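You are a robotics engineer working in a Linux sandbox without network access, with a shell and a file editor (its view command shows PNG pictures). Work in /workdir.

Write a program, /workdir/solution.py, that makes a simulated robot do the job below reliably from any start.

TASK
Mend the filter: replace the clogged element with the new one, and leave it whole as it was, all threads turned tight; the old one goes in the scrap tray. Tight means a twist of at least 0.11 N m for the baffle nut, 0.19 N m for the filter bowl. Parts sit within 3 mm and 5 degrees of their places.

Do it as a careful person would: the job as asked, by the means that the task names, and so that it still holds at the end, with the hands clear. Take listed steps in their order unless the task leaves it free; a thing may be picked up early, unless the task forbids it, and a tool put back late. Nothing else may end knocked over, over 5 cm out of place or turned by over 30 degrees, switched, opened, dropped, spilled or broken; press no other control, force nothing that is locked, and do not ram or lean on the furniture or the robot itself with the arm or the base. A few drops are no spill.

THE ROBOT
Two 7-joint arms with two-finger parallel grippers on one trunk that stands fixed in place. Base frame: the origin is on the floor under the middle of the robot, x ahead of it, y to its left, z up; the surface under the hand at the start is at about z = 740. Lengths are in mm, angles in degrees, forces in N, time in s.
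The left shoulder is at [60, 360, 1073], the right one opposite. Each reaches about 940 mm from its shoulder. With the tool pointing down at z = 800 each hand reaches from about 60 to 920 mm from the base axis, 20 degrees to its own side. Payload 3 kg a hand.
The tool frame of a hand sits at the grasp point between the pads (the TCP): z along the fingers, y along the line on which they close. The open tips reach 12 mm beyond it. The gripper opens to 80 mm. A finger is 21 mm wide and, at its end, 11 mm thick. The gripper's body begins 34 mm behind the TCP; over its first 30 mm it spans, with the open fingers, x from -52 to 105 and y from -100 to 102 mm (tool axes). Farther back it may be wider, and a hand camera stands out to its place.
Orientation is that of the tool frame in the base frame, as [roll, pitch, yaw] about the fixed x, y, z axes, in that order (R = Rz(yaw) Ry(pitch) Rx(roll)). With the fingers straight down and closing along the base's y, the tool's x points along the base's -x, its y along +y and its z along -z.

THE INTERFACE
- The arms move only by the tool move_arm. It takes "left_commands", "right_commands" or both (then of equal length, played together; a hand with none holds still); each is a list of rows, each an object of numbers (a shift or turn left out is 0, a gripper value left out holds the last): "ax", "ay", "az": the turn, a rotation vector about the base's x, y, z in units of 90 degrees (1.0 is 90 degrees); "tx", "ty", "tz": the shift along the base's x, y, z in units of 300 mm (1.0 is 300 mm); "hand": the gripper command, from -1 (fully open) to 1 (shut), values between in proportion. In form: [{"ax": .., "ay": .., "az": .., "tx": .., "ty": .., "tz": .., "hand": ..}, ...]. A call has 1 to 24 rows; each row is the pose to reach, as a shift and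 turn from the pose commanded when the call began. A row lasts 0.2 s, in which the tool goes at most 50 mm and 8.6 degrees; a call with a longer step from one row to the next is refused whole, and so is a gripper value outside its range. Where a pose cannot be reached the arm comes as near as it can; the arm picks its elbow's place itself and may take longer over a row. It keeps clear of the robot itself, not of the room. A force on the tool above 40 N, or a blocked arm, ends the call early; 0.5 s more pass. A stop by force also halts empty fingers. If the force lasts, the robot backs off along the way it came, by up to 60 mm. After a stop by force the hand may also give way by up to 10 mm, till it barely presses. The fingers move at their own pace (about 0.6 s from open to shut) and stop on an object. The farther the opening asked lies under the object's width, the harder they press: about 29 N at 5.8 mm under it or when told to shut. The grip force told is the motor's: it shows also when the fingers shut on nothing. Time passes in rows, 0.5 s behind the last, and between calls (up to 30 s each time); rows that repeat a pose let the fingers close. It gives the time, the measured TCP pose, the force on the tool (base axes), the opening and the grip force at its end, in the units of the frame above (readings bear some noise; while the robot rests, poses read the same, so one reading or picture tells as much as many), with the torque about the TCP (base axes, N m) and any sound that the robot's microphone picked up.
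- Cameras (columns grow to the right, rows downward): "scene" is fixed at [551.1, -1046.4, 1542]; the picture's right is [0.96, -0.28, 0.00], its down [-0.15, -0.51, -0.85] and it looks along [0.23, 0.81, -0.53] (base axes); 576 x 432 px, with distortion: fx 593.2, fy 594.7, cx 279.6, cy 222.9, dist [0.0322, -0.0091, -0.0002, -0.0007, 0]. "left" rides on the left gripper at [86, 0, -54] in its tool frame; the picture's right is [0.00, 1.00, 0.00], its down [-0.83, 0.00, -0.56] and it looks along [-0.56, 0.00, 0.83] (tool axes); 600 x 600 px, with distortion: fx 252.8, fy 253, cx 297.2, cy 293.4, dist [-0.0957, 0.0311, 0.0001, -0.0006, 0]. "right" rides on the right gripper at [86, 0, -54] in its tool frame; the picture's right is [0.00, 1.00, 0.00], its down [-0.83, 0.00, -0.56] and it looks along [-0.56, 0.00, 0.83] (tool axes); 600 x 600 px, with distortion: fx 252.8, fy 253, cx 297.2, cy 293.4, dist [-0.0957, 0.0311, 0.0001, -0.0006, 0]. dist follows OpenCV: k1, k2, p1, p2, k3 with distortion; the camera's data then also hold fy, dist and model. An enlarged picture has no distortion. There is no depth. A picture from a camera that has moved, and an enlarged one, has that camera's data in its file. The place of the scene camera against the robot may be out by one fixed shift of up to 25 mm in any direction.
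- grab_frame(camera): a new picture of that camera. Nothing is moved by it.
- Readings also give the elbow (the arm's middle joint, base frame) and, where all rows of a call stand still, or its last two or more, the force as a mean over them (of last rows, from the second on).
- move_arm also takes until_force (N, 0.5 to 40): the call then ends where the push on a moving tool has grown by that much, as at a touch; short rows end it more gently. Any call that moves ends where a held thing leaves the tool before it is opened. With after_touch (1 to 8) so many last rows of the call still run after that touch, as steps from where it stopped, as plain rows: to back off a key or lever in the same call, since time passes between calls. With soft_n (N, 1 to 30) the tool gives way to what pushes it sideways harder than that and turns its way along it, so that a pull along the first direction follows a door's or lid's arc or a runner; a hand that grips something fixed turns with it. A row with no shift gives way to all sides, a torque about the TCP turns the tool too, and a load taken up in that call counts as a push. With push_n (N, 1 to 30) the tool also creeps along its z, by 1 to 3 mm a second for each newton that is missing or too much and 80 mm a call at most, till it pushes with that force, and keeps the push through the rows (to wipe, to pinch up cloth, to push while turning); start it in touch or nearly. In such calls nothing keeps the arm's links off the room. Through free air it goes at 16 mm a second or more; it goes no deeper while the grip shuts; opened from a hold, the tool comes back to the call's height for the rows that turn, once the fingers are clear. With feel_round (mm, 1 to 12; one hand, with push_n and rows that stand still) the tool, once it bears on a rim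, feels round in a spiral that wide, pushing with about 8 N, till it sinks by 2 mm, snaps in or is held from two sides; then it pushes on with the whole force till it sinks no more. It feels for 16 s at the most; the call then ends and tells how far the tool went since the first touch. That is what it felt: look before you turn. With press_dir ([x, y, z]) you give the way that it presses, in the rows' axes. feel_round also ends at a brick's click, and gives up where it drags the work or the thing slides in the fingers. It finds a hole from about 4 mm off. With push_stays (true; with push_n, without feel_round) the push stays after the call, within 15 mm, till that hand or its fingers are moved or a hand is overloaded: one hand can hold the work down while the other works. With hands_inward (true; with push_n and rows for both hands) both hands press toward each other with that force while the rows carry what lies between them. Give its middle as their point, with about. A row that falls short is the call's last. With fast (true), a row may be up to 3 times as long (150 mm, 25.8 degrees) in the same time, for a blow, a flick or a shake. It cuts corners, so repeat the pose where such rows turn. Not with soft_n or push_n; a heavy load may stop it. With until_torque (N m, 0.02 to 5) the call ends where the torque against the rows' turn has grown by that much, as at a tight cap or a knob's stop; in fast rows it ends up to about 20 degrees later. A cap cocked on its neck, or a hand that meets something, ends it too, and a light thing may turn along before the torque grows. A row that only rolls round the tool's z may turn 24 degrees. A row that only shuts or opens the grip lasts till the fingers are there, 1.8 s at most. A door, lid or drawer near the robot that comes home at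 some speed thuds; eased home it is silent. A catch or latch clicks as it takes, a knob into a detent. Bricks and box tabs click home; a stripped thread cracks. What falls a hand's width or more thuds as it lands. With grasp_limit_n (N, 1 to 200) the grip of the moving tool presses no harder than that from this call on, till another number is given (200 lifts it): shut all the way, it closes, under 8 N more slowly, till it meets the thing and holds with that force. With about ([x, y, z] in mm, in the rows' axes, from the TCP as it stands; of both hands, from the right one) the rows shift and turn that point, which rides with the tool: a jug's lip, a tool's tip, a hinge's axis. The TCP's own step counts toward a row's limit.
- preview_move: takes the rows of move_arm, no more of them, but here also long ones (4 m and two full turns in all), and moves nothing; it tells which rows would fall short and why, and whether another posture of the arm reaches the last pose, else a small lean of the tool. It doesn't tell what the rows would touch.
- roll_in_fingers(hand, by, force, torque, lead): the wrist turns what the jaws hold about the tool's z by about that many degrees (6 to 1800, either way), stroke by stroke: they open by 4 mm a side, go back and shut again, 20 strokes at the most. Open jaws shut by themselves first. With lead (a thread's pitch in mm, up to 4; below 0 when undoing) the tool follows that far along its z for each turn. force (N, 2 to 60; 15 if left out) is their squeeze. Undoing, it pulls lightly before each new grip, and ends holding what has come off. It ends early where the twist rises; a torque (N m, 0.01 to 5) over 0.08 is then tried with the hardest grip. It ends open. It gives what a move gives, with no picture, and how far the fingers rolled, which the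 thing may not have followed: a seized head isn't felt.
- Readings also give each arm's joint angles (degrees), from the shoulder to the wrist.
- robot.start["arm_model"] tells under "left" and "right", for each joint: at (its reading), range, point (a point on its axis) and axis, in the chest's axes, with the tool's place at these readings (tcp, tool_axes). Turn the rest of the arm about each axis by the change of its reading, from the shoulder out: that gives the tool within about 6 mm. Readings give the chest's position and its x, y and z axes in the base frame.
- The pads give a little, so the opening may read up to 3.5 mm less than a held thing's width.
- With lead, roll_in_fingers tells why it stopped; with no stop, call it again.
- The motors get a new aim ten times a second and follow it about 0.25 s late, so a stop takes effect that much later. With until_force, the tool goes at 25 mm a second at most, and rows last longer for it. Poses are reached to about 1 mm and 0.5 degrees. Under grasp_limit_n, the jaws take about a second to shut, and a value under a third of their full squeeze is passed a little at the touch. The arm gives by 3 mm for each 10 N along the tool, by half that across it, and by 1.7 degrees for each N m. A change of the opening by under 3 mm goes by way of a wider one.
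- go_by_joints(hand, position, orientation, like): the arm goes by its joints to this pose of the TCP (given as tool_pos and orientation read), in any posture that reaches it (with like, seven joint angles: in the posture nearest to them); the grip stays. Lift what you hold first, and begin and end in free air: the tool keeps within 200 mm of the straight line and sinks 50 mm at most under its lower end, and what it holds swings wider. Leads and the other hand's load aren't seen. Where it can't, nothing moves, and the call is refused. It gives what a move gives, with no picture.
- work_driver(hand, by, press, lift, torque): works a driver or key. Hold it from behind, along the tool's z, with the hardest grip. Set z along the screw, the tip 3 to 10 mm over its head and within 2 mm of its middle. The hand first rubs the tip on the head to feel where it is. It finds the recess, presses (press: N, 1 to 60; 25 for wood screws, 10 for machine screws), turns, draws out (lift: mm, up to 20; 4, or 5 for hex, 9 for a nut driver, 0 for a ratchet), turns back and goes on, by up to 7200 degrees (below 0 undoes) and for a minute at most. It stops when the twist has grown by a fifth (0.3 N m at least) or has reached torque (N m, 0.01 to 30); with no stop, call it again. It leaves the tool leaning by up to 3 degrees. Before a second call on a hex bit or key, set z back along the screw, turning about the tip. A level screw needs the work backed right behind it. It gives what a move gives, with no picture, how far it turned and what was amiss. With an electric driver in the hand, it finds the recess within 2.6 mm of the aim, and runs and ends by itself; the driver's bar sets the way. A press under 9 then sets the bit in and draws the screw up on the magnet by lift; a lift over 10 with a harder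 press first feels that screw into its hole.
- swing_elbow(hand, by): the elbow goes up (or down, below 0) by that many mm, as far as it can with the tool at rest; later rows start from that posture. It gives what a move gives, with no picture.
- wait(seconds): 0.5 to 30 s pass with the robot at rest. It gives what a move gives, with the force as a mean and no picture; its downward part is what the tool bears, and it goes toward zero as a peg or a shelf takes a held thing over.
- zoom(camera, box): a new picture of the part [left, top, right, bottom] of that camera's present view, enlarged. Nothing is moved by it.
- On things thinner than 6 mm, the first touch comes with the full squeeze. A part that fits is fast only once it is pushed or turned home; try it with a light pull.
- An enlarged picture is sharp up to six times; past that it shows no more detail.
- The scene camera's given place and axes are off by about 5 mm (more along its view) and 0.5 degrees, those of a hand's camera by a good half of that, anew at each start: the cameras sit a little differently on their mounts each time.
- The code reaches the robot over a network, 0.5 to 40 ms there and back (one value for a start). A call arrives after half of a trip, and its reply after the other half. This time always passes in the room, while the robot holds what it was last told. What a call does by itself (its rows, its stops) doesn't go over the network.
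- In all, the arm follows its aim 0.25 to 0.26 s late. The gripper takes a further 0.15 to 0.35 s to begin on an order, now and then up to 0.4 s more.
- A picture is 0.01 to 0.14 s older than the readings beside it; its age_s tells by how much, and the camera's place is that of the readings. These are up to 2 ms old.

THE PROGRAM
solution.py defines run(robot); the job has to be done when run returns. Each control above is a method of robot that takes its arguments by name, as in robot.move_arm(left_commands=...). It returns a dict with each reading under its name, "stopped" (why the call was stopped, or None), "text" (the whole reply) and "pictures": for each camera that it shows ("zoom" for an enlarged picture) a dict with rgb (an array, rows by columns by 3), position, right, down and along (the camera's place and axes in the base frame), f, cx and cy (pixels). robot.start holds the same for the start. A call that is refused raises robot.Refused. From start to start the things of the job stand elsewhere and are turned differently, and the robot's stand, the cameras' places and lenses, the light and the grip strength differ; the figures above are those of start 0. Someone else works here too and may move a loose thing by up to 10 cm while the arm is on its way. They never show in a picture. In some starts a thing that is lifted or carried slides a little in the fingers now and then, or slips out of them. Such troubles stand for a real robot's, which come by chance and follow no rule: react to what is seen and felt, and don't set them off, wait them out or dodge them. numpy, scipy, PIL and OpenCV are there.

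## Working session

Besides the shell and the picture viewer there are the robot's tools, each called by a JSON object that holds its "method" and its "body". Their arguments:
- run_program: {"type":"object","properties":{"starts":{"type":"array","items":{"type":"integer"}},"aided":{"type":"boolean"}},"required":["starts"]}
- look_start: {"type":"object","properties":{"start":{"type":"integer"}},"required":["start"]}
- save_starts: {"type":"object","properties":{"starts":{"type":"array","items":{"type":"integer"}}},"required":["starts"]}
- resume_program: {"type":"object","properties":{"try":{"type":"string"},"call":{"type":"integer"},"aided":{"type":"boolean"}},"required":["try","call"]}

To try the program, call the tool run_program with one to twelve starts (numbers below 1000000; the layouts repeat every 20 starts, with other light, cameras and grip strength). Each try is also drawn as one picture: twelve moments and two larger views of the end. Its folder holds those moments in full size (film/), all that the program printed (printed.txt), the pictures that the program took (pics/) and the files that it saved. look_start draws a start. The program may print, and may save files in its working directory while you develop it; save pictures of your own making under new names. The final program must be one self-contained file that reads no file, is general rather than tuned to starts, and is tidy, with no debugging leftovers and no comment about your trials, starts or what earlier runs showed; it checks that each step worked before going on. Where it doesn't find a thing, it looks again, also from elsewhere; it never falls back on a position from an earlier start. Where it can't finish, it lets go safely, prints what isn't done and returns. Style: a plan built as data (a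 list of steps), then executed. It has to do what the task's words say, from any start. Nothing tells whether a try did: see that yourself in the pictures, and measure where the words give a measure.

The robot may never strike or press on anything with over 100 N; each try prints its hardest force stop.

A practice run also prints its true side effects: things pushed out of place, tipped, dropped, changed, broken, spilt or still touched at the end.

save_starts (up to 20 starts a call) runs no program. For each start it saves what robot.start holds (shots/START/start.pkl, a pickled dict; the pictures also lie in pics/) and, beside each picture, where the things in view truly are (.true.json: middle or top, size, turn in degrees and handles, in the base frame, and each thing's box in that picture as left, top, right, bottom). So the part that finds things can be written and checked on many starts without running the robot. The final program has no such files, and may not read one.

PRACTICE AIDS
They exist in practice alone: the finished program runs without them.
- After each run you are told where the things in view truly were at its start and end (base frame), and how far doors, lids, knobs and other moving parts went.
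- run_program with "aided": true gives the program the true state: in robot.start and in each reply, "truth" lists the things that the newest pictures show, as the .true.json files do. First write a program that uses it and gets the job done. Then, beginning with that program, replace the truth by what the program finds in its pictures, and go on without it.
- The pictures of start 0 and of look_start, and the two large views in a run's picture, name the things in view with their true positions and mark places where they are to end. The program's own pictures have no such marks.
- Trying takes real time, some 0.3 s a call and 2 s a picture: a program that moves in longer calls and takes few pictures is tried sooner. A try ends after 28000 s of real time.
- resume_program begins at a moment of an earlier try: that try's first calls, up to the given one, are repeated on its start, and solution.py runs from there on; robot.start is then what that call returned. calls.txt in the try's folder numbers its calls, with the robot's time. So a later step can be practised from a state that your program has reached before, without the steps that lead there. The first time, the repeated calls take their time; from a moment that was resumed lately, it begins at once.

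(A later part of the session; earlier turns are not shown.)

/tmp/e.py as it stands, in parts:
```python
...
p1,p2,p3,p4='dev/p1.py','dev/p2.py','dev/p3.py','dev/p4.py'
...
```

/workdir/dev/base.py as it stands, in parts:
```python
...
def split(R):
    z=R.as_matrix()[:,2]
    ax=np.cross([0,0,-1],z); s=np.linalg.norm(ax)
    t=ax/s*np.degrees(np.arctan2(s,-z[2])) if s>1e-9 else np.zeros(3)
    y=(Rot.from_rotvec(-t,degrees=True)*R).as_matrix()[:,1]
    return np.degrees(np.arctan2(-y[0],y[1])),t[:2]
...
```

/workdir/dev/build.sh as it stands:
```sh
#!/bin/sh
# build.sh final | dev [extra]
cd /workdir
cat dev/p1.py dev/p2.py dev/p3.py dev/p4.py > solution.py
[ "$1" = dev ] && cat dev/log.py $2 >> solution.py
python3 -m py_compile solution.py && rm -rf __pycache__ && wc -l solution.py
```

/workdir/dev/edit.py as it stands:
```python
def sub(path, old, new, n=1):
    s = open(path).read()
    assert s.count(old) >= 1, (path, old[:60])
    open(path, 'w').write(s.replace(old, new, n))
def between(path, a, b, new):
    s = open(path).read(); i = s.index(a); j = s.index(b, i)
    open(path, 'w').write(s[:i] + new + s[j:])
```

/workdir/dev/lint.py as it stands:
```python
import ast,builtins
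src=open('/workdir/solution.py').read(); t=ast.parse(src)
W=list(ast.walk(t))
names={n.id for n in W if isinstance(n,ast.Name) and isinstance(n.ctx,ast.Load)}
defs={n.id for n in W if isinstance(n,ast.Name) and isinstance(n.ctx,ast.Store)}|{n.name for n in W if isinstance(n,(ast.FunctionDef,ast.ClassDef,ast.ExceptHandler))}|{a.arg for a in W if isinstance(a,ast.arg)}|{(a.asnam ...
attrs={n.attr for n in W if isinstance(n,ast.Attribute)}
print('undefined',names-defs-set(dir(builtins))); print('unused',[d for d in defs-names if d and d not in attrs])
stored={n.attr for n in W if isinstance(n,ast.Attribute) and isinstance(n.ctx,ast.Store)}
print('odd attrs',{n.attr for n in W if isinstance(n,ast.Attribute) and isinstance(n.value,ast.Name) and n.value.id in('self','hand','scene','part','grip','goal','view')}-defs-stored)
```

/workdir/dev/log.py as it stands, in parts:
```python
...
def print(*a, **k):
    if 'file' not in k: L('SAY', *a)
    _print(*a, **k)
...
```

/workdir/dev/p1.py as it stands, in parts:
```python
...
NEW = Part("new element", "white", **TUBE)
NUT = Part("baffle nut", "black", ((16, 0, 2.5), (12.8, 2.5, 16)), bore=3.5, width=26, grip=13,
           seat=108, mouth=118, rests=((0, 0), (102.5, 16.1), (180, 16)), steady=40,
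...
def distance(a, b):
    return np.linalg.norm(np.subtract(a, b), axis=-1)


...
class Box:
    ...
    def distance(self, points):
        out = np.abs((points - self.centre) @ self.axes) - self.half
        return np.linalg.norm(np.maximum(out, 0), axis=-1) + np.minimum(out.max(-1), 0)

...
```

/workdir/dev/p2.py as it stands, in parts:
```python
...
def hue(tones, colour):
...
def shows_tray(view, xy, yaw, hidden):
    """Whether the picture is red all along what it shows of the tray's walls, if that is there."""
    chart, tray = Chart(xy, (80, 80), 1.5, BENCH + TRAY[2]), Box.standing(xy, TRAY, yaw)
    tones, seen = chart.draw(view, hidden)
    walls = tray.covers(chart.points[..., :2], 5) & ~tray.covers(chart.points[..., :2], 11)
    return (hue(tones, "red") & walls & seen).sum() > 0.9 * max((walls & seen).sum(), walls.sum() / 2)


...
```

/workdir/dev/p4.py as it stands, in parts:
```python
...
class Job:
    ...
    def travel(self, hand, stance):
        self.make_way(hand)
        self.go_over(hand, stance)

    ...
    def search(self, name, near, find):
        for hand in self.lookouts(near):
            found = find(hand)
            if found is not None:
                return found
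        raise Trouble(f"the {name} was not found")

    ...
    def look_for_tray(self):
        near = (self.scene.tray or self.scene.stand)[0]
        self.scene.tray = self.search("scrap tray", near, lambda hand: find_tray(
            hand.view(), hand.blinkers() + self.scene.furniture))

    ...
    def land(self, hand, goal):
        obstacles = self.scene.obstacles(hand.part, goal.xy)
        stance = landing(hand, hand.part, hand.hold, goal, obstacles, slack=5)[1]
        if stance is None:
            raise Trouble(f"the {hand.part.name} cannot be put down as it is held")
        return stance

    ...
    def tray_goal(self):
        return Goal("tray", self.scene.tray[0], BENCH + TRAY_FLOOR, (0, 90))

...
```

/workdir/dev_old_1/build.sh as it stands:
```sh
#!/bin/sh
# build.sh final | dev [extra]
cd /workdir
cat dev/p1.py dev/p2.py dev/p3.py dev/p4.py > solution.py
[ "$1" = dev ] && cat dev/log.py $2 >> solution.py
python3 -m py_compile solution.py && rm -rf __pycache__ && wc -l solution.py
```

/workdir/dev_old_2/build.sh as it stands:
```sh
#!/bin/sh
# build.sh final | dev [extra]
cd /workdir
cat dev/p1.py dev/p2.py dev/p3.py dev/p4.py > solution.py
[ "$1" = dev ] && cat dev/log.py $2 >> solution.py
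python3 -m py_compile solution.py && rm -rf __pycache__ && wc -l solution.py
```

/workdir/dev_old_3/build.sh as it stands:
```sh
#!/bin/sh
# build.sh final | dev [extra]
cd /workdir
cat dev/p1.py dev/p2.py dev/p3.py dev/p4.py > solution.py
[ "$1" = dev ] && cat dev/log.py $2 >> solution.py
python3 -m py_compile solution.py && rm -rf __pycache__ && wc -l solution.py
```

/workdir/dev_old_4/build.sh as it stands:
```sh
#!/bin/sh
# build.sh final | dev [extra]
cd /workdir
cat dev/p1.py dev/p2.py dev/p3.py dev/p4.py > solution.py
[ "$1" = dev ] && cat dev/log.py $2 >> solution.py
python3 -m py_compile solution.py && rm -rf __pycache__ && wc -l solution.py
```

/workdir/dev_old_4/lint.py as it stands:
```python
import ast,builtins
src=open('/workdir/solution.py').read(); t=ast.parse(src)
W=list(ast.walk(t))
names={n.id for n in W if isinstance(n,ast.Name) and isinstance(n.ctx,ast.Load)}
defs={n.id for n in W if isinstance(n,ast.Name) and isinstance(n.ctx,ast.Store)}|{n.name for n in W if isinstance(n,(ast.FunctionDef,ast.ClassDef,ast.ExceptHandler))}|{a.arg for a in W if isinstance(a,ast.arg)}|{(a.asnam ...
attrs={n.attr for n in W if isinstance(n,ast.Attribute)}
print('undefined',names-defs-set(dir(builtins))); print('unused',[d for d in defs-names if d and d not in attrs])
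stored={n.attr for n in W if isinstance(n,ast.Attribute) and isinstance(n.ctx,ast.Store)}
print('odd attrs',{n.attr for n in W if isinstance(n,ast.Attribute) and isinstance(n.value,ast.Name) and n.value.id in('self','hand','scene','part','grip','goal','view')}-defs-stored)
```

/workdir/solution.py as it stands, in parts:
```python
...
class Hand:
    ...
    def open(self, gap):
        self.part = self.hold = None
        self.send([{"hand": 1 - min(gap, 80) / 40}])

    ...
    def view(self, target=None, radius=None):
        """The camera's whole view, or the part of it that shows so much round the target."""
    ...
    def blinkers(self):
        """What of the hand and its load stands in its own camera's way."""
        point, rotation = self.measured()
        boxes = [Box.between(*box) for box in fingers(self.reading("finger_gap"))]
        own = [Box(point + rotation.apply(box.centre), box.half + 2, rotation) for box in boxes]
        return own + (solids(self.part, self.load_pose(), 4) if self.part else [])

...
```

```bash
cd /workdir && sed -n 421,900p dev/p4.py
```

```text
    def land(self, hand, goal):
        obstacles = self.scene.obstacles(hand.part, goal.xy)
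        stance = landing(hand, hand.part, hand.hold, goal, obstacles, slack=5)[1]
        if stance is None:
            raise Trouble(f"the {hand.part.name} cannot be put down as it is held")
        return stance

    def check_goal(self, hand, goal):
        """The goal, or another in its stead if the tray has been moved or the spot is taken."""
        if goal.kind == "tray":
            self.look_for_tray()
            return self.tray_goal()
        if not is_bare(hand.view(), goal.xy, hand.blinkers()):
            self.scene.taken.append(Box.standing(goal.xy, (30, 30, 40), 0))
            return self.bench_goal(hand.part, [hand], goal.xy, goal.kind, goal.tips)
        return goal

    def put_down(self, hand, goal):
        """Set the held part on the bench or in the tray, by touch, and see how it rests."""
        part, stance = hand.part, self.land(hand, goal)
        for _ in range(3):
            self.travel(hand, raised(stance, 90 if goal.kind == "tray" else 0))
            checked = self.check_goal(hand, goal)
            if distance(checked.xy, goal.xy) < 8:
                break
            goal, stance = checked, self.land(hand, checked)
        else:
            self.travel(hand, stance)
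        hand.move(raised(stance, 50 if goal.kind == "tray" else 25), 15)
        if not hand.move(raised(stance, 10), 5, until_force=4):
            hand.move(raised(stance, -12), 2, until_force=4)
        self.scene.poses[part] = carried(hand.hold, stance)
        hand.let_go()
        self.travel(hand, hand.drawn_in(raised(hand.stance * [1, 1, 1, 1, 0], 80)))
        self.look_again(hand, part, 12)

    def is_down(self, hand, goal):
        """Whether the held part is at the goal's height; the camera tells if it has only slid."""
        if hand.load_pose().foot[2] < goal.floor + 2:
            return True
        part = hand.part
        score, height = self.height_on_filter(hand, part, part.mouth + 4 - part.seat)
        return score > LIKELY and BENCH + height < goal.floor + 2.5

    def put_on_filter(self, hand, goal):
        """Lower the held part over the stem until it rests, feeling for the way if it catches."""
        part, (yaw, lean) = hand.part, self.land(hand, goal)[3:]
        resting = stance_for(hand.hold.foot, np.r_[hand.filter_axis, goal.floor], yaw, lean)
        above = raised(resting, BENCH + part.mouth + 12 - goal.floor)
        self.travel(hand, above)
        hand.settle(above)
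        hand.move(raised(resting, -5), 2.5, until_force=5)
        for feels_left in (2, 1, 0):
            if self.is_down(hand, goal):
                break
            if not feels_left:
                hand.move(above, 5)
                raise Trouble(f"the {part.name} does not go onto the filter")
            hand.follow(np.array([hand.stance] * 3), push_n=8, feel_round=4, press_dir=[0, 0, -1])
        self.scene.stack(part, goal.floor - BENCH)
        hand.let_go()
        hand.move(raised(hand.stance, 25 + part.height - part.grip), 12)
        height = self.inspect(part)
        if abs(BENCH + height - goal.floor) > 3:
            self.scene.stack(part, height)

    def bench_goal(self, part, hands, near, kind="bench", tips=()):
        """A free spot; a part that is left lying needs more room, to be stood up later."""
        tips = tips or range(0, part.steady + 1, 8)
        xy = self.scene.free_spot(part, hands, near, 135 if 45 < tips[0] < 135 else 90)
        return Goal(kind, xy, BENCH, tips)

    def tray_goal(self):
        return Goal("tray", self.scene.tray[0], BENCH + TRAY_FLOOR, (0, 90))

    def filter_goal(self, part):
        return Goal("filter", self.scene.stand[0], BENCH + part.perch, (0,))

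    def stopovers(self, part, pose, goal, nearby):
        """Goals on the bench at which the part is stood up, changes hands or just lies free."""
        tip, here = angle_between(pose.axis, UP), middle_of(part, pose)[:2]
        half_way = (104, 116) if part is NUT and tip > 150 else ()
        at_goal = np.array([*goal.xy, BENCH + 100, 0, 0])
        spots = [([hand], here) for hand in self.by_nearness(here)
                 if nearby and hand.spare_reach(at_goal) > 10]
        spots += [(hands, goal.xy) for hands in (self.hands, self.hands[:1], self.hands[1:])]
        for (kind, tips), spot in product((("stopover", half_way), ("shift", (tip,))), spots):
            yield self.bench_goal(part, *spot, kind, tips)

    def empty_hands(self):
        for hand in self.hands:
            if hand.part:
                tips = [*range(0, hand.part.steady + 1, 8), *(tip for tip, _ in hand.part.rests)]
                self.put_down(hand, self.bench_goal(hand.part, [hand], hand.point[:2], tips=tips))

    def has_arrived(self, part, pose, goal):
        scene, middle = self.scene, middle_of(part, pose)
        if goal.kind == "tray":
            return scene.in_tray(middle)
        if goal.kind == "filter":
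            return scene.on_filter(middle) and pose.foot[2] < goal.floor + 3
        return pose.axis[2] > 0.9 and not scene.on_filter(middle, 70) and not scene.in_tray(middle)

    def carry(self, part, goals):
        """Have one go at taking the part to the first goal that it can reach; False if none."""
        grip, goal = self.choose_grip(part, self.scene.poses[part], goals)
        if grip and self.take(part, grip):
            (self.put_on_filter if goal.kind == "filter" else self.put_down)(grip.hand, goal)
        return bool(grip)

    def make_room(self, part):
        """Move the nearest loose part that is close by this one; False if there is none to move."""
        scene = self.scene
        places = {other: middle_of(other, pose)[:2] for other, pose in scene.poses.items()}
        here = places.pop(part)
        for other, there in sorted(places.items(), key=lambda item: distance(item[1], here)):
            loose = not scene.on_filter(there) and not scene.in_tray(there)
            if loose and distance(there, here) < 80 + other.height:
                scene.taken.append(Box.standing(here, (70, 70, 40), 0))
                tips = [angle_between(scene.poses[other].axis, UP)]
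                if self.carry(other, (self.bench_goal(other, [hand], there, "shift", tips)
                                      for hand in self.by_nearness(there))):
                    return True
        return False

    def bring(self, part, make_goal):
        """Take the part to its goal, by way of the bench if it must be stood up or change hands."""
        for round_ in range(8):
            self.empty_hands()
            pose = self.locate(part)
            goal = make_goal(pose)
            if self.has_arrived(part, pose, goal):
                return
            if part.thread and self.scene.on_filter(pose.foot):
                self.unscrew(part)
                continue
            stopovers = self.stopovers(part, pose, goal, nearby=round_ < 3)
            if not self.carry(part, chain([goal], stopovers)) and not self.make_room(part):
                if not self.scene.on_filter(pose.foot):
                    self.scene.lose(part)
                raise Trouble(f"the {part.name} lies where no hand can take it")
        raise Trouble(f"the {part.name} could not be brought to its place")

    # ---- screwing

    def rise(self, part):
        """How far the part is reckoned to stand over its seat."""
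        return self.scene.poses[part].foot[2] - BENCH - part.seat

    def on_axis(self, part, rise, yaw):
        """The worker's stance on a part that stands so far over its seat."""
        hand = self.worker
        height = BENCH + part.seat + rise + part.grip + PAD[2]
        return np.array([*hand.filter_axis, height, hand.middle_yaw(hand.filter_axis) + yaw, 0])

    def inspect(self, part):
        """From just over the part on the filter: the height of its foot over the bench."""
        hand = self.worker
        hand.open(part.opening)
        for yaw in (0, -70, 70):
            stance = raised(self.on_axis(part, 0, yaw), 25 + part.height - part.grip)
            if distance(hand.point[:2], stance[:2]) > 10 or abs(hand.stance[4]) > 2:
                self.travel(hand, stance)
            hand.move(raised(hand.stance, stance[2] - hand.stance[2]), 12)
            hand.settle(stance)
            score, height = self.height_on_filter(hand, part, 14)
            if score > LIKELY:
                return height
        self.scene.lose(part)
        raise Trouble(f"the {part.name} is not seen on the filter")

    def regrip(self, part, yaw):
        hand, stance = self.worker, self.on_axis(part, self.rise(part), yaw)
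        hand.open(part.width + RELEASE)
        hand.roll(np.r_[hand.stance[:3], stance[3:]])
        if distance(hand.point, stance[:3]) > 1 and hand.move(stance, 5, until_force=8):
            raise Trouble(f"the fingers met something on their way to the {part.name}")
        hand.shut_on(part)
        self.centre_on_grip()

    def centre_on_grip(self):
        """The fingers draw the hand to the true axis along their closing line: note how far."""
        hand = self.worker
        point, rotation = hand.measured()
        closing = rotation.apply([0, 1, 0])[:2]
        drawn = (point[:2] - hand.filter_axis) @ closing
        hand.filter_axis = hand.filter_axis + 0.7 * drawn * closing

    def screw(self, part, degrees, **options):
        """Turn the gripped part, following its thread; above 0 undoes. True if stopped early."""
        hand, start, lead = self.worker, self.worker.stance, part.thread.pitch / 360
        end = np.array([*hand.filter_axis, start[2] + lead * degrees, start[3] + degrees, 0])
        stopped = hand.roll(end, **options)
        rise = self.rise(part) + lead * (hand.stance[3] - start[3])
        self.scene.stack(part, part.seat + np.clip(rise, 0, part.thread.length))
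        return stopped

    def run_down(self, part):
        """Screw the part down in long strokes, to just short of its seat."""
        for _ in range(12):
            to_go = self.rise(part) / part.thread.pitch * 360 - 40
            if to_go < 5:
                return
            self.regrip(part, STROKE / 2)
            if self.screw(part, -min(STROKE, to_go), until_torque=part.thread.aim):
                return

    def nip_up(self, part):
        """Turn the part on by a few degrees at a time. True once it bears the twist aimed at."""
        hand, aim = self.worker, part.thread.aim
        for _ in range(2):
            self.regrip(part, STROKE / 2)
            last_yaw, twists = hand.stance[3] - STROKE, [0, 0, 0]
            while hand.stance[3] > last_yaw and len(twists) < STROKE // 3:
                self.screw(part, -3 if twists[-1] > 0.1 else -8)
                twists.append(hand.reading("wrist_torque")[2])
                if np.mean(twists[-3:]) > aim or twists[-1] > aim + 0.12:
                    return True
        return False

    def comes_up(self):
        """Whether the gripped part yields to a light pull."""
        hand, start = self.worker, self.worker.stance
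        height = hand.measured()[0][2]
        hand.move(raised(start, 6.5), 1, until_force=6)
        if hand.measured()[0][2] > height + 3:
            return True
        hand.move(start, 2)
        return False

    def lift_off(self, part):
        """Draw the freed part straight up, clear of the thread."""
        hand = self.worker
        self.scene.lose(part)
        hand.part, hand.hold = part, Pose(PAD + part.grip * UP, -UP)
        if hand.move(raised(hand.stance, 10), 4, until_force=12):
            raise Trouble(f"the {part.name} is caught on the filter")

    # ---- the steps

    def survey(self):
        chart, views = bench_chart(), []
        for hand in self.hands:
            hand.move(np.array([660.0, 200 * hand.side, BENCH + 280, 0, 0]))
        for hand in self.hands:
            view = hand.view()
            tones, seen = chart.draw(view, hand.blinkers())
            hand.grey = hand.grey + np.median(tones[seen], axis=0)
            views.append((View(view.picture, hand.mount, hand.grey), hand.blinkers()))

        def drawings(hidden):
            return [chart.draw(view, own + hidden) for view, own in views]

        scene = self.scene
        scene.furniture = find_board(chart, drawings([]))
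        beside_board = drawings(scene.furniture)
        scene.furniture += find_binders(chart, beside_board)
        scene.corners = find_bench(chart, beside_board)
        scene.place_stand(*self.search("filter", np.array([760.0, 0]), self.spot_stand))
        self.worker = min(reversed(self.hands),
                          key=lambda hand: round(distance(hand.shoulder[:2], scene.stand[0]) / 30))
        self.look_for_tray()
        self.locate(NEW)

    def measure_filter(self):
        self.measure_stand(self.worker)

    def unscrew(self, part):
        """Undo the part and lift it; one that rests on its thread is first turned in a little."""
        thread = part.thread
        if not self.scene.on_filter(self.locate(part).foot):
            return
        self.seated_at.setdefault(part, self.inspect(part))
        jammed = self.rise(part) > thread.length - 0.5
        for _ in range(int((thread.length / thread.pitch + 3) * 360 / STROKE)):
            if jammed:
                self.scene.stack(part, part.perch)
                self.regrip(part, 0)
                self.screw(part, -STROKE / 2, until_torque=thread.aim)
            self.regrip(part, -STROKE / 2)
            guard = {"until_torque": 0.5} if self.rise(part) > thread.pitch else {}
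            jammed = self.screw(part, STROKE, **guard)
            self.centre_on_grip()
            if self.rise(part) > thread.length - 0.1 and self.comes_up():
                self.lift_off(part)
                return
        raise Trouble(f"the {part.name} does not come off")

    def set_aside(self, part):
        self.bring(part, lambda pose: self.bench_goal(part, [self.worker], pose.foot[:2]))

    def scrap(self, part):
        self.look_for_tray()
        self.bring(part, lambda pose: self.tray_goal())

    def fit(self, part):
        self.bring(part, lambda pose: self.filter_goal(part))

    def tighten(self, part):
        self.fit(part)
        if not self.scene.on_filter(self.worker.point, 3):
            self.inspect(part)
        self.run_down(part)
        tight = self.nip_up(part)
        counted, seen = self.rise(part), self.inspect(part) - self.seated_at[part]
        if seen > (1.5 if counted > part.thread.pitch or not tight else 3.5):
            self.scene.stack(part, part.seat + min(seen, part.thread.length))
            self.unscrew(part)
            raise Trouble(f"the {part.name} did not run down to its seat and was taken off again")
        if not tight:
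            raise Trouble(f"the {part.name} is not yet tight")
        self.scene.stack(part, part.seat)

    def withdraw(self):
        for hand in self.hands:
            self.rise_clear(hand)
            self.go_over(hand, self.parking(hand))

    # ---- trouble

    def back_off(self):
        """Open and lift each hand that carries nothing, or a thing that the stem keeps safe."""
        for hand in self.hands:
            if hand.part:
                foot = hand.load_pose().foot
                if not self.scene.on_filter(foot) or foot[2] > BENCH + hand.part.mouth - 2:
                    continue
                self.scene.last_seen[hand.part] = foot[:2]
            if hand.reading("finger_gap") < 60:
                hand.open(max(hand.reading("finger_gap") + RELEASE, 40))
            self.rise_clear(hand)

    def attempt(self, title, action, *parts):
        try:
            action(self, *parts)
            return True
        except (Trouble, Slip, self.robot.Refused) as trouble:
            print(f"{title}: {trouble}")
            if isinstance(trouble, Slip):
                self.scene.last_seen[trouble.part] = trouble.xy
            with suppress(Trouble, self.robot.Refused):
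                self.back_off()
            return False

    def carry_out(self, step):
        return any(self.attempt(step.title, step.action, *step.parts) for _ in range(TRIES))

    def give_up(self):
        self.attempt("put down what is held", Job.empty_hands)
        self.attempt("draw the hands clear", Job.withdraw)


Step = namedtuple("Step", "title action parts", defaults=[()])

PLAN = [
    Step("look over the bench", Job.survey),
    Step("measure where the filter stands", Job.measure_filter),
    Step("unscrew the filter bowl", Job.unscrew, [BOWL]),
    Step("set the filter bowl aside", Job.set_aside, [BOWL]),
    Step("unscrew the baffle nut", Job.unscrew, [NUT]),
    Step("set the baffle nut aside", Job.set_aside, [NUT]),
    Step("put the clogged element in the scrap tray", Job.scrap, [OLD]),
    Step("put the new element on the stem", Job.fit, [NEW]),
    Step("put the baffle nut on", Job.fit, [NUT]),
    Step("screw the baffle nut tight", Job.tighten, [NUT]),
    Step("put the filter bowl on", Job.fit, [BOWL]),
    Step("screw the filter bowl tight", Job.tighten, [BOWL]),
    Step("draw the hands clear", Job.withdraw),
]


def run(robot):
    job = Job(robot)
    for number, step in enumerate(PLAN):
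        if not job.carry_out(step):
            job.give_up()
            print("Not done: " + "; ".join(left.title for left in PLAN[number:]) + ".")
            return
    print("The filter is mended.")
```

```bash
cd /workdir && cp -r dev dev_old_5 && python3 - <<'E'
exec(open('dev/edit.py').read())
sub('dev/p2.py', '''    return (hue(tones, "red") & walls & seen).sum() > 0.9 * max((walls & seen).sum(), walls.sum() / 2)
''', '''    in_sight = max((walls & seen).sum(), walls.sum() / 2)
    return (hue(tones, "red") & walls & seen).sum() > 0.85 * in_sight
''')
sub('dev/p4.py', '''        if goal.kind == "tray":
            self.look_for_tray()
            return self.tray_goal()
''', '''        if goal.kind == "tray":
            if not shows_tray(hand.view(), *self.scene.tray, hand.blinkers()):
                self.look_for_tray()
            return self.tray_goal()
''')
sub('dev/p4.py', '''            goal, stance = checked, self.land(hand, checked)
        else:
            self.travel(hand, stance)
''', '''            goal, stance = checked, self.land(hand, checked)
        if distance(hand.point[:2], stance[:2]) > 15:
            self.travel(hand, stance)
''')
sub('dev/p1.py', 'bore=3.5, width=26, grip=13,', 'bore=3.5, width=26, grip=14,')
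E
dev/build.sh final && python3 dev/lint.py; awk 'length>100' solution.py; cat dev/log.py; cat dev/s.sh
```

```text
1665 solution.py
undefined set()
unused ['run', '_']
odd attrs {'_replace'}


# ---- development logging (not part of the final program)
import pickle, traceback, time as _time
np.set_printoptions(suppress=True, precision=1, linewidth=200)
_LOG = open('log.txt', 'w')
_S = dict(t=0, truth={}, n=0, pic=None, job=None)
def L(*a): print('%6.1f' % _S['t'], *a, file=_LOG, flush=True)
class Spy:
    def __init__(s, r): s._r = r; s.start = r.start; s.Refused = r.Refused
    def __getattr__(s, name):
        def f(**k):
            _S['n'] += 1
            if _S['n'] > 850 or _S['t'] > 1200: raise RuntimeError('dev cap')
            try: r = getattr(s._r, name)(**k)
            except s.Refused as e: L('REFUSED', name, e); raise
            _S['t'] = r.get('time_s', _S['t'])
            for t in r.get('truth') or []: _S['truth'][t['name']] = t
            if name == 'preview_move' and 'short' in r['text']: L('PREVIEW', r['text'][:200])
            if name == 'zoom': _S['pic'] = _S['n']
            if name == 'move_arm':
                h = 'left' if 'left_commands' in k else 'right'; rows = k[h + '_commands']
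                ex = ' | '.join(l for l in r['text'].split('\n') if not l.startswith(('left', 'right', 'chest', 'time_s')))
                L('  .', _S['n'], h[0], len(rows), 'H%.2f' % rows[0]['hand'] if 'hand' in rows[0] else '', {a: b for a, b in k.items() if 'comm' not in a} or '', r[h + '_tool_pos'], r[h + '_orientation'], 'F', r[h + '_wrist_force'], 'T', r[h + '_wrist_torque'][2], 'gap', r[h + '_finger_gap'], ex[:260] if ex.count('|') or r['stopped'] or 'sound' in ex else '')
            return r
        return f
def _true(part):
    t = _S['truth'].get(part.name)
    return t and (np.array(t['centre']), t['tilt'])
def _err(part, pose):
    t = _true(part); c = pose.foot + pose.axis * part.height / 2
    return 'at %s tip %.0f' % (c, angle_between(pose.axis, UP)) + (' err %s truetilt %s' % (c - t[0], t[1]) if t else '')
def _wrap(cls, name, after):
    f = getattr(cls, name)
    def g(*a, **k):
        t0 = _time.process_time(); r = f(*a, **k); L(name, after(r, *a, **k), 'cpu %.1f' % (_time.process_time() - t0)); return r
    setattr(cls, name, g)
_wrap(Job, 'examine', lambda r, j, h, p, xy, s: '%s pic %s %.2f %s' % (p.name, _S['pic'], r[0], _err(p, r[1]) if r[1] else xy))
_wrap(Job, 'height_on_filter', lambda r, j, h, p, *a: '%s pic %s %.2f rise %.2f %s' % (p.name, _S['pic'], r[0], r[1] - p.seat, _true(p)))
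_wrap(Job, 'is_down', lambda r, j, h, g: '%s foot %.1f true %s' % (r, h.load_pose().foot[2] - g.floor, _true(h.part)))
_wrap(Job, 'tighten', lambda r, j, p: 'done')
_wrap(Job, 'nip_up', lambda r, j, p: '%s rise %.2f yaw %.0f' % (r, j.rise(p), j.worker.stance[3] - j.worker.middle_yaw(j.worker.filter_axis)))
_wrap(Job, 'measure_stand', lambda r, j, h: '%s %s %s' % (h.name, h.mount, h.filter_axis))
_wrap(Job, 'choose_grip', lambda r, *a: r[0] and '%s %s slant %.0f %s -> %s %s' % (r[0].hand.name, r[0].stance, slant_of(r[0].hold), tuple(r[0].pinch), r[1].kind, r[1].xy))
_wrap(Job, 'make_room', lambda r, *a: r)
_wrap(Job, 'check_goal', lambda r, *a: '%s %s' % (r.kind, r.xy))
_wrap(Job, 'unscrew', lambda r, j, p: j.worker.filter_axis)
_wrap(Hand, 'can_reach', lambda r, h, s: '%s %s %s' % (r, s[1], s[4]))
_wrap(Job, 'survey', lambda r, j: '%s %s %s' % (j.scene.stand, j.scene.tray, [(b.centre, b.half, heading(b.axes[:, 0])) for b in j.scene.furniture]))
PLAN = [s._replace(action=getattr(Job, s.action.__name__)) for s in PLAN]
_view = Hand.view; _META = {}
def _v(h, *a):
    v = _view(h, *a); p, R = h.measured()
    _META[_S['n']] = dict(hand=h.name, mount=h.mount, grey=h.grey, point=p, rot=R.as_rotvec(), gap=h.reading('finger_gap'), truth=dict(_S['truth']), part=h.part and h.part.name, hold=h.hold and tuple(h.hold), axis=h.filter_axis)
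    return v
Hand.view = _v
_co = Job.carry_out
def _carry(j, step):
    L('STEP', step.title); _S['job'] = j
    return _co(j, step)
Job.carry_out = _carry
_print = print
def print(*a, **k):
    if 'file' not in k: L('SAY', *a)
    _print(*a, **k)
_run = run
def run(robot):
    try: _run(Spy(robot))
    except Exception: L(traceback.format_exc()); _print(traceback.format_exc()[-700:])
    L('END'); pickle.dump(_META, open('meta.pkl', 'wb'))
#!/bin/sh
# s.sh RUN [from-time] [to-time]: the log without the moves
grep -v "^ *[0-9.]*   \. " runs/$1/log.txt | awk -v a=${2:-0} -v b=${3:-99999} '$1>=a && $1<=b' | sed 's/ cpu [0-9.]*$//; s/array//g; s/  */ /g' | cut -c1-${4:-170}
```

```bash
cd /workdir && dev/build.sh dev
```

```text
1735 solution.py
```

{"method": "run_program", "body": {"starts": [302,303,304,305,306,307,308,309,310,311,312,313], "aided": true}}

```text
start 302: the program ran to its end; ended at 545 s after 319 calls; force stops 0; side effects: none; picture: runs/028_start302/film.png
truly, at the start (base frame, mm): new element middle [818.0, -172.0, 756.0], turned -26.0 degrees; baffle nut middle [765.0, 0.0, 856.0], turned -90.0 degrees; filter bowl middle [765.0, 0.0, 852.0], turned -90.0 degrees; clogged element middle [765.0, 0.0, 832.0], turned -90.0 degrees; scrap tray top [805.0, 220.0, 744.0], turned -90.0 degrees; scrap tray middle [805.0, 220.0, 757.0], turned -90.0 degrees
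truly, at the end (base frame, mm): new element middle [766.0, 0.0, 832.0], turned 4.0 degrees; baffle nut middle [765.0, 0.0, 856.0], turned 90.0 degrees; filter bowl middle [765.0, 0.0, 852.0], turned 104.0 degrees; clogged element middle [804.0, 217.0, 760.0], turned -27.0 degrees; scrap tray top [805.0, 220.0, 744.0], turned -90.0 degrees; scrap tray middle [805.0, 220.0, 757.0], turned -90.0 degrees
The filter is mended.

start 303: the program ran to its end; ended at 586 s after 339 calls; force stops 0; side effects: none; picture: runs/028_start303/film.png
truly, at the start (base frame, mm): new element middle [767.0, -306.0, 756.0], turned -76.0 degrees; baffle nut middle [765.0, -150.0, 856.0], turned -90.0 degrees; filter bowl middle [765.0, -150.0, 852.0], turned -90.0 degrees; clogged element middle [765.0, -150.0, 832.0], turned -90.0 degrees; scrap tray top [805.0, 70.0, 744.0], turned -90.0 degrees; scrap tray middle [805.0, 70.0, 757.0], turned -90.0 degrees
truly, at the end (base frame, mm): new element middle [766.0, -150.0, 832.0], turned 24.0 degrees; baffle nut middle [765.0, -150.0, 856.0], turned -44.0 degrees; filter bowl middle [765.0, -150.0, 852.0], turned 141.0 degrees; clogged element middle [806.0, 70.0, 760.0], turned -49.0 degrees; scrap tray top [805.0, 70.0, 744.0], turned -90.0 degrees
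put the filter bowl on: the filter bowl slipped out of the fingers
The filter is mended.

start 304: the program ran to its end; ended at 503 s after 289 calls; force stops 0; side effects: none; picture: runs/028_start304/film.png
truly, at the start (base frame, mm): new element middle [795.0, -237.0, 756.0], turned -141.0 degrees; baffle nut middle [765.0, 50.0, 856.0], turned -90.0 degrees; filter bowl middle [765.0, 50.0, 852.0], turned -90.0 degrees; clogged element middle [765.0, 50.0, 832.0], turned -90.0 degrees; scrap tray top [805.0, 270.0, 744.0], turned -90.0 degrees
truly, at the end (base frame, mm): new element middle [766.0, 50.0, 832.0], turned -132.0 degrees; baffle nut middle [765.0, 50.0, 856.0], turned 20.0 degrees; filter bowl middle [765.0, 50.0, 852.0], turned 135.0 degrees; clogged element middle [808.0, 270.0, 760.0], turned -20.0 degrees; scrap tray top [805.0, 270.0, 744.0], turned -90.0 degrees; scrap tray middle [805.0, 270.0, 757.0], turned -90.0 degrees
The filter is mended.

start 305: the program ran to its end; ended at 522 s after 303 calls; force stops 0; side effects: none; picture: runs/028_start305/film.png
truly, at the start (base frame, mm): new element middle [774.0, -250.0, 756.0], turned -71.0 degrees; baffle nut middle [765.0, -100.0, 856.0], turned -90.0 degrees; filter bowl middle [765.0, -100.0, 852.0], turned -90.0 degrees; clogged element middle [765.0, -100.0, 832.0], turned -90.0 degrees; scrap tray top [805.0, 120.0, 744.0], turned -90.0 degrees; scrap tray middle [805.0, 120.0, 757.0], turned -90.0 degrees
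truly, at the end (base frame, mm): new element middle [766.0, -100.0, 832.0], turned -71.0 degrees; baffle nut middle [765.0, -100.0, 856.0], turned 15.0 degrees; filter bowl middle [765.0, -100.0, 852.0], turned 46.0 degrees; clogged element middle [804.0, 118.0, 760.0], turned -40.0 degrees; scrap tray top [805.0, 120.0, 744.0], turned -90.0 degrees
The filter is mended.

start 306: the program ran to its end; ended at 551 s after 319 calls; force stops 0; side effects: none; picture: runs/028_start306/film.png
truly, at the start (base frame, mm): new element middle [731.0, -219.0, 756.0], turned -64.0 degrees; baffle nut middle [765.0, 0.0, 856.0], turned -90.0 degrees; filter bowl middle [765.0, 0.0, 852.0], turned -90.0 degrees; clogged element middle [765.0, 0.0, 832.0], turned -90.0 degrees; scrap tray top [805.0, 220.0, 744.0], turned -90.0 degrees; scrap tray middle [805.0, 220.0, 757.0], turned -90.0 degrees
truly, at the end (base frame, mm): new element middle [764.0, 0.0, 832.0], turned -74.0 degrees; baffle nut middle [765.0, 0.0, 856.0], turned 64.0 degrees; filter bowl middle [765.0, 0.0, 852.0], turned 138.0 degrees; clogged element middle [807.0, 221.0, 760.0], turned -41.0 degrees; scrap tray top [805.0, 220.0, 744.0], turned -90.0 degrees; scrap tray middle [805.0, 220.0, 757.0], turned -90.0 degrees
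put the clogged element in the scrap tray: the clogged element slipped out of the fingers
The filter is mended.

start 307: the program ran to its end; ended at 566 s after 330 calls; force stops 0; side effects: none; picture: runs/028_start307/film.png
truly, at the start (base frame, mm): new element middle [663.0, 48.0, 756.0], turned 0.0 degrees; baffle nut middle [765.0, 0.0, 856.0], turned -90.0 degrees; filter bowl middle [765.0, 0.0, 852.0], turned -90.0 degrees; clogged element middle [765.0, 0.0, 832.0], turned -90.0 degrees; scrap tray top [805.0, 220.0, 744.0], turned -90.0 degrees
truly, at the end (base frame, mm): new element middle [765.0, -1.0, 832.0], turned 50.0 degrees; baffle nut middle [765.0, 0.0, 856.0], turned 94.0 degrees; filter bowl middle [765.0, 0.0, 852.0], turned 134.0 degrees; clogged element middle [809.0, 213.0, 756.0], turned 90.0 degrees; scrap tray top [806.0, 220.0, 744.0], turned -90.0 degrees; scrap tray middle [806.0, 220.0, 757.0], turned -90.0 degrees
put the clogged element in the scrap tray: the clogged element slipped out of the fingers
The filter is mended.

start 308: the program ran to its end; ended at 541 s after 315 calls; force stops 0; side effects: none; picture: runs/028_start308/film.png
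truly, at the start (base frame, mm): new element middle [773.0, -197.0, 756.0], turned -153.0 degrees; baffle nut middle [765.0, 0.0, 856.0], turned -90.0 degrees; filter bowl middle [765.0, 0.0, 852.0], turned -90.0 degrees; clogged element middle [765.0, 0.0, 832.0], turned -90.0 degrees; scrap tray top [805.0, 220.0, 744.0], turned -90.0 degrees
truly, at the end (base frame, mm): new element middle [765.0, 0.0, 832.0], turned 177.0 degrees; baffle nut middle [765.0, 0.0, 856.0], turned 36.0 degrees; filter bowl middle [765.0, 0.0, 852.0], turned 139.0 degrees; clogged element middle [802.0, 217.0, 756.0], turned 90.0 degrees; scrap tray top [805.0, 220.0, 744.0], turned -90.0 degrees; scrap tray middle [805.0, 220.0, 757.0], turned -90.0 degrees
put the clogged element in the scrap tray: the clogged element slipped out of the fingers
The filter is mended.

start 309: the program ran to its end; ended at 527 s after 314 calls; force stops 0; side effects: none; picture: runs/028_start309/film.png
truly, at the start (base frame, mm): new element middle [767.0, -259.0, 756.0], turned -118.0 degrees; baffle nut middle [765.0, -150.0, 856.0], turned -90.0 degrees; filter bowl middle [765.0, -150.0, 852.0], turned -90.0 degrees; clogged element middle [765.0, -150.0, 832.0], turned -90.0 degrees; scrap tray top [805.0, 70.0, 744.0], turned -90.0 degrees
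truly, at the end (base frame, mm): new element middle [765.0, -151.0, 832.0], turned -118.0 degrees; baffle nut middle [765.0, -150.0, 856.0], turned -55.0 degrees; filter bowl middle [765.0, -150.0, 852.0], turned 36.0 degrees; clogged element middle [808.0, 69.0, 760.0], turned -48.0 degrees; scrap tray top [805.0, 70.0, 744.0], turned -90.0 degrees
The filter is mended.

start 310: the program ran to its end; ended at 516 s after 289 calls; force stops 0; side effects: none; picture: runs/028_start310/film.png
truly, at the start (base frame, mm): new element middle [834.0, -226.0, 756.0], turned -20.0 degrees; baffle nut middle [765.0, -50.0, 856.0], turned -90.0 degrees; filter bowl middle [765.0, -50.0, 852.0], turned -90.0 degrees; clogged element middle [765.0, -50.0, 832.0], turned -90.0 degrees; scrap tray top [805.0, 170.0, 744.0], turned -90.0 degrees
truly, at the end (base frame, mm): new element middle [765.0, -50.0, 832.0], turned -100.0 degrees; baffle nut middle [765.0, -50.0, 856.0], turned 121.0 degrees; filter bowl middle [765.0, -50.0, 852.0], turned 137.0 degrees; clogged element middle [806.0, 171.0, 760.0], turned -28.0 degrees; scrap tray top [805.0, 170.0, 744.0], turned -90.0 degrees
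The filter is mended.

start 311: the program ran to its end; ended at 516 s after 297 calls; force stops 0; side effects: none; picture: runs/028_start311/film.png
truly, at the start (base frame, mm): new element middle [725.0, -232.0, 756.0], turned -131.0 degrees; baffle nut middle [765.0, -50.0, 856.0], turned -90.0 degrees; filter bowl middle [765.0, -50.0, 852.0], turned -90.0 degrees; clogged element middle [765.0, -50.0, 832.0], turned -90.0 degrees; scrap tray top [805.0, 170.0, 744.0], turned -90.0 degrees
truly, at the end (base frame, mm): new element middle [766.0, -50.0, 832.0], turned -100.0 degrees; baffle nut middle [765.0, -50.0, 856.0], turned 124.0 degrees; filter bowl middle [765.0, -50.0, 852.0], turned 138.0 degrees; clogged element middle [804.0, 174.0, 760.0], turned -28.0 degrees; scrap tray top [805.0, 170.0, 744.0], turned -90.0 degrees
The filter is mended.

start 312: the program ran to its end; ended at 525 s after 310 calls; force stops 0; side effects: none; picture: runs/028_start312/film.png
truly, at the start (base frame, mm): new element middle [794.0, -94.0, 756.0], turned -88.0 degrees; baffle nut middle [765.0, 50.0, 856.0], turned -90.0 degrees; filter bowl middle [765.0, 50.0, 852.0], turned -90.0 degrees; clogged element middle [765.0, 50.0, 832.0], turned -90.0 degrees; scrap tray top [805.0, 270.0, 744.0], turned -90.0 degrees
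truly, at the end (base frame, mm): new element middle [766.0, 50.0, 832.0], turned -99.0 degrees; baffle nut middle [765.0, 50.0, 856.0], turned 5.0 degrees; filter bowl middle [765.0, 50.0, 852.0], turned 138.0 degrees; clogged element middle [808.0, 268.0, 760.0], turned -19.0 degrees; scrap tray top [805.0, 270.0, 744.0], turned -90.0 degrees; scrap tray middle [805.0, 270.0, 757.0], turned -90.0 degrees
The filter is mended.

start 313: the program ran to its end; ended at 517 s after 300 calls; force stops 0; side effects: none; picture: runs/028_start313/film.png
truly, at the start (base frame, mm): new element middle [708.0, -184.0, 756.0], turned 170.0 degrees; baffle nut middle [765.0, -150.0, 856.0], turned -90.0 degrees; filter bowl middle [765.0, -150.0, 852.0], turned -90.0 degrees; clogged element middle [765.0, -150.0, 832.0], turned -90.0 degrees; scrap tray top [805.0, 70.0, 744.0], turned -90.0 degrees
truly, at the end (base frame, mm): new element middle [766.0, -150.0, 832.0], turned -131.0 degrees; baffle nut middle [765.0, -150.0, 856.0], turned 27.0 degrees; filter bowl middle [765.0, -150.0, 852.0], turned 141.0 degrees; clogged element middle [805.0, 71.0, 760.0], turned -140.0 degrees; scrap tray top [805.0, 70.0, 744.0], turned -90.0 degrees
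set the baffle nut aside: the baffle nut slipped out of the fingers
The filter is mended.
```

```bash
cd /workdir && ls runs | tail -13 && for s in 302 303 304 305 306 307 308 309 310 311 312 313; do echo "== $s"; dev/s.sh 028_start$s | grep -E "SAY|nip_up|REFUSED|PREVIEW|make_room|Traceback" ; done; cat dev/tq.py | head -40
```

```text
027_start301
028_start302
028_start303
028_start304
028_start305
028_start306
028_start307
028_start308
028_start309
028_start310
028_start311
028_start312
028_start313
== 302
 435.8 nip_up True rise 0.00 yaw 60
 532.0 nip_up True rise 0.00 yaw 93
 545.3 SAY The filter is mended.
== 303
 448.7 nip_up True rise 0.00 yaw 58
 474.6 SAY put the filter bowl on: the filter bowl slipped out of the fingers
 575.1 nip_up True rise 0.02 yaw 99
 585.6 SAY The filter is mended.
== 304
 401.9 nip_up True rise 0.00 yaw 73
 493.3 nip_up True rise 0.00 yaw 93
 503.3 SAY The filter is mended.
== 305
 419.1 nip_up True rise 0.00 yaw 76
 511.3 nip_up True rise 0.00 yaw 96
 521.8 SAY The filter is mended.
== 306
 242.3 SAY put the clogged element in the scrap tray: the clogged element slipped out of the fingers
 443.6 nip_up True rise 0.00 yaw 67
 539.2 nip_up True rise 0.02 yaw 99
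 550.9 SAY The filter is mended.
== 307
 233.6 SAY put the clogged element in the scrap tray: the clogged element slipped out of the fingers
 453.0 nip_up True rise 0.00 yaw 66
 552.1 nip_up True rise 0.00 yaw 93
 566.2 SAY The filter is mended.
== 308
 238.8 SAY put the clogged element in the scrap tray: the clogged element slipped out of the fingers
 437.4 nip_up True rise 0.00 yaw 67
 529.2 nip_up True rise 0.00 yaw 93
 541.1 SAY The filter is mended.
== 309
 420.6 nip_up True rise 0.00 yaw 64
 514.7 nip_up True rise 0.00 yaw 96
 527.0 SAY The filter is mended.
== 310
 415.8 nip_up True rise 0.00 yaw 64
 505.5 nip_up True rise 0.00 yaw 94
 515.5 SAY The filter is mended.
== 311
 407.9 nip_up True rise 0.00 yaw 70
 501.3 nip_up True rise 0.00 yaw 96
 515.8 SAY The filter is mended.
== 312
 418.6 nip_up True rise 0.00 yaw 55
 512.5 nip_up True rise 0.02 yaw 99
 525.4 SAY The filter is mended.
== 313
 186.5 SAY set the baffle nut aside: the baffle nut slipped out of the fingers
 410.8 nip_up True rise 0.00 yaw 70
 504.6 nip_up True rise 0.03 yaw 102
 517.1 SAY The filter is mended.
import re,sys
# torque trace of the tightening steps
for run in sys.argv[2:]:
    on=False; out=[]
    for l in open(f'runs/{run}/log.txt'):
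        if 'STEP' in l: on=('screw the '+sys.argv[1]) in l and 'unscrew' not in l
        if not on: continue
        m=re.search(r'\. (\d+) \w (\d+) (\S*) .*?\[([-\d., ]+)\] \[([-\d., ]+)\] F \[([-\d., ]+)\] T (\S+) gap (\S+)',l)
        if m:
            yaw=float(m[5].split(',')[2])
            out.append('|' if m[3].startswith('H') and m[3]=='H1.00' else '' if m[3].startswith('H') else ('%s%.0f:%s'%('*' if 'stopped' in l else '' if m[2]=='1' else 'L',yaw,m[7].replace('0.','.'))))
        elif 'mean_twist' in l: out.append('(%s)'%l.split()[2])
        elif 'nip_up' in l or 'height_on' in l or 'SAY' in l: out.append('\n  '+l.strip()[:110]+'\n')
    print(run,' '.join(o for o in out if o)[:int(2000)])
```

View /workdir/runs/028_start303/film.png

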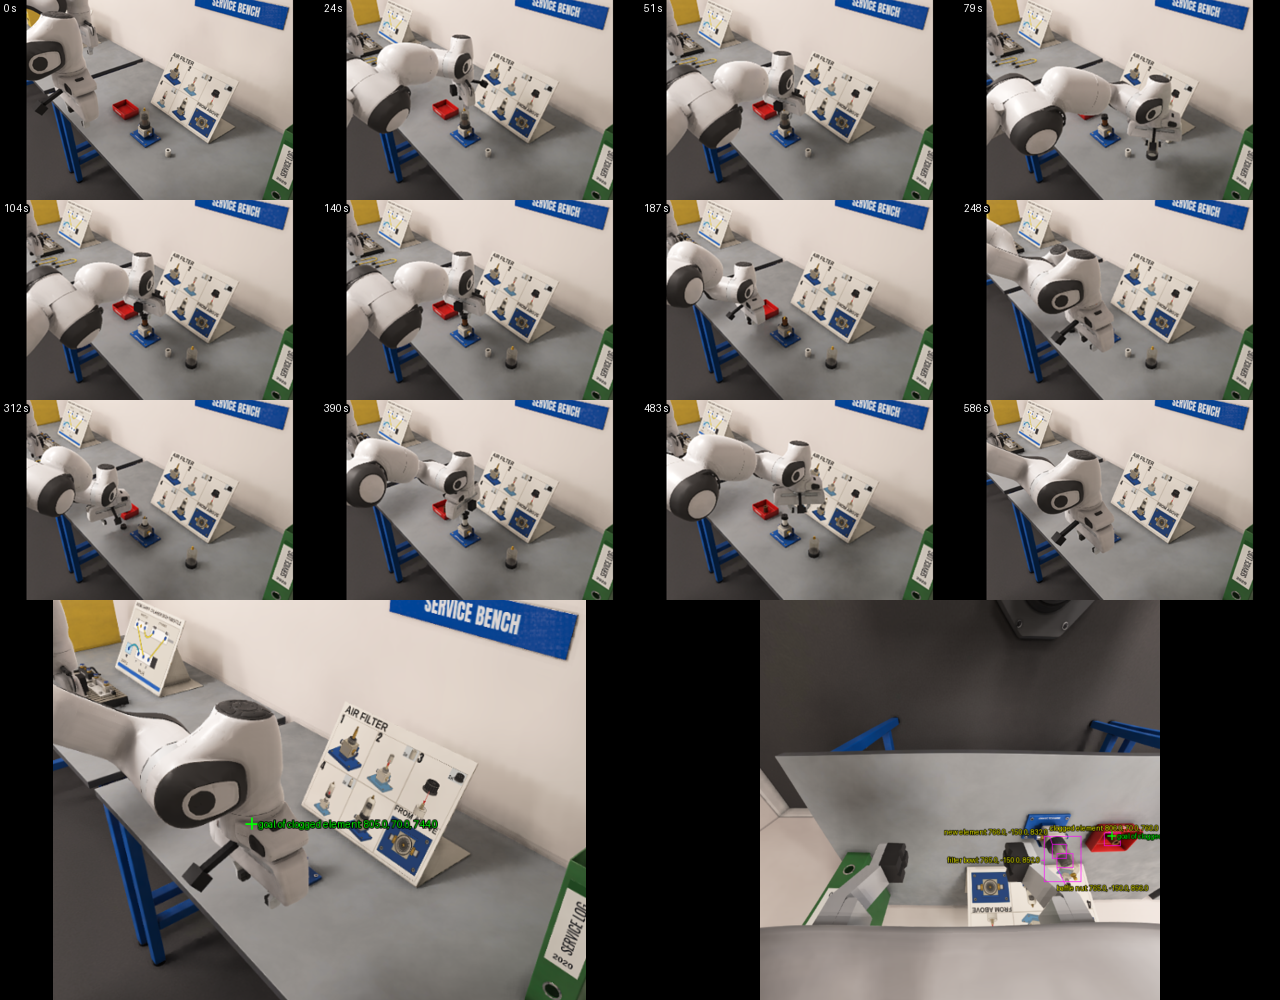

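```bash
cd /workdir && python3 - <<'E'
import re,glob
for f in sorted(glob.glob('runs/028_*/log.txt')):
    T=[];out=[];F=0
    for l in open(f):
        m=re.search(r' F \[([-\d., ]+)\] T (\S+) gap',l)
        if m:
            T.append(float(m[2])); F=max(F,sum(float(x)**2 for x in m[1].split(','))**.5)
        if 'nip_up' in l: out.append(T[-5:])
    print(f[5:17],out,'Fmax %.0f'%F)
E
ls runs/028_start303; head -5 runs/028_start303/calls.txt
```

```text
028_start302 [[0.17, 0.08, 0.2, 0.27, 0.32], [0.32, 0.27, 0.3, 0.32, 0.49]] Fmax 14
028_start303 [[0.16, 0.12, 0.16, 0.16, 0.35], [0.12, 0.23, 0.26, 0.32, 0.34]] Fmax 9
028_start304 [[-0.02, 0.07, 0.2, 0.23, 0.32], [0.24, 0.22, 0.27, 0.35, 0.64]] Fmax 4
028_start305 [[-0.01, 0.06, 0.05, 0.18, 0.35], [0.24, 0.24, 0.3, 0.32, 0.33]] Fmax 7
028_start306 [[0.2, 0.18, 0.18, 0.29, 0.25], [0.18, 0.27, 0.28, 0.35, 0.36]] Fmax 9
028_start307 [[0.15, 0.2, 0.22, 0.18, 0.41], [0.29, 0.31, 0.25, 0.31, 0.46]] Fmax 10
028_start308 [[0.17, 0.13, 0.21, 0.21, 0.28], [0.23, 0.27, 0.33, 0.28, 0.38]] Fmax 8
028_start309 [[0.19, 0.21, 0.19, 0.25, 0.25], [0.18, 0.24, 0.32, 0.3, 0.32]] Fmax 8
028_start310 [[0.09, 0.15, 0.26, 0.25, 0.23], [0.08, 0.21, 0.32, 0.29, 0.57]] Fmax 5
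028_start311 [[0.14, 0.1, 0.2, 0.28, 0.19], [0.22, 0.2, 0.32, 0.31, 0.36]] Fmax 8
028_start312 [[0.21, -0.01, 0.27, 0.31, 0.33], [0.12, 0.23, 0.29, 0.29, 0.33]] Fmax 8
028_start313 [[0.17, 0.08, 0.17, 0.26, 0.25], [0.1, 0.18, 0.28, 0.33, 0.33]] Fmax 9
calls.txt
film
film.png
log.txt
meta.pkl
pics
printed.txt
solution.py
1 1.4 s move_arm
2 3.3 s move_arm
3 3.3 s zoom
4 3.4 s zoom
5 5.7 s zoom
```

```bash
cd /workdir && dev/build.sh final && python3 dev/lint.py; grep -nE "truth|open\(.*['\"]|pickle|print\(" solution.py; md5sum solution.py; cp solution.py final_v1.py
```

```text
1665 solution.py
undefined set()
unused ['run', '_']
odd attrs {'_replace'}
822:        self.open(self.reading("finger_gap") + RELEASE)
1616:                hand.open(max(hand.reading("finger_gap") + RELEASE, 40))
1624:            print(f"{title}: {trouble}")
1663:            print("Not done: " + "; ".join(left.title for left in PLAN[number:]) + ".")
1665:    print("The filter is mended.")
bc1c2c99adb4797f85012230ead507de  solution.py
```

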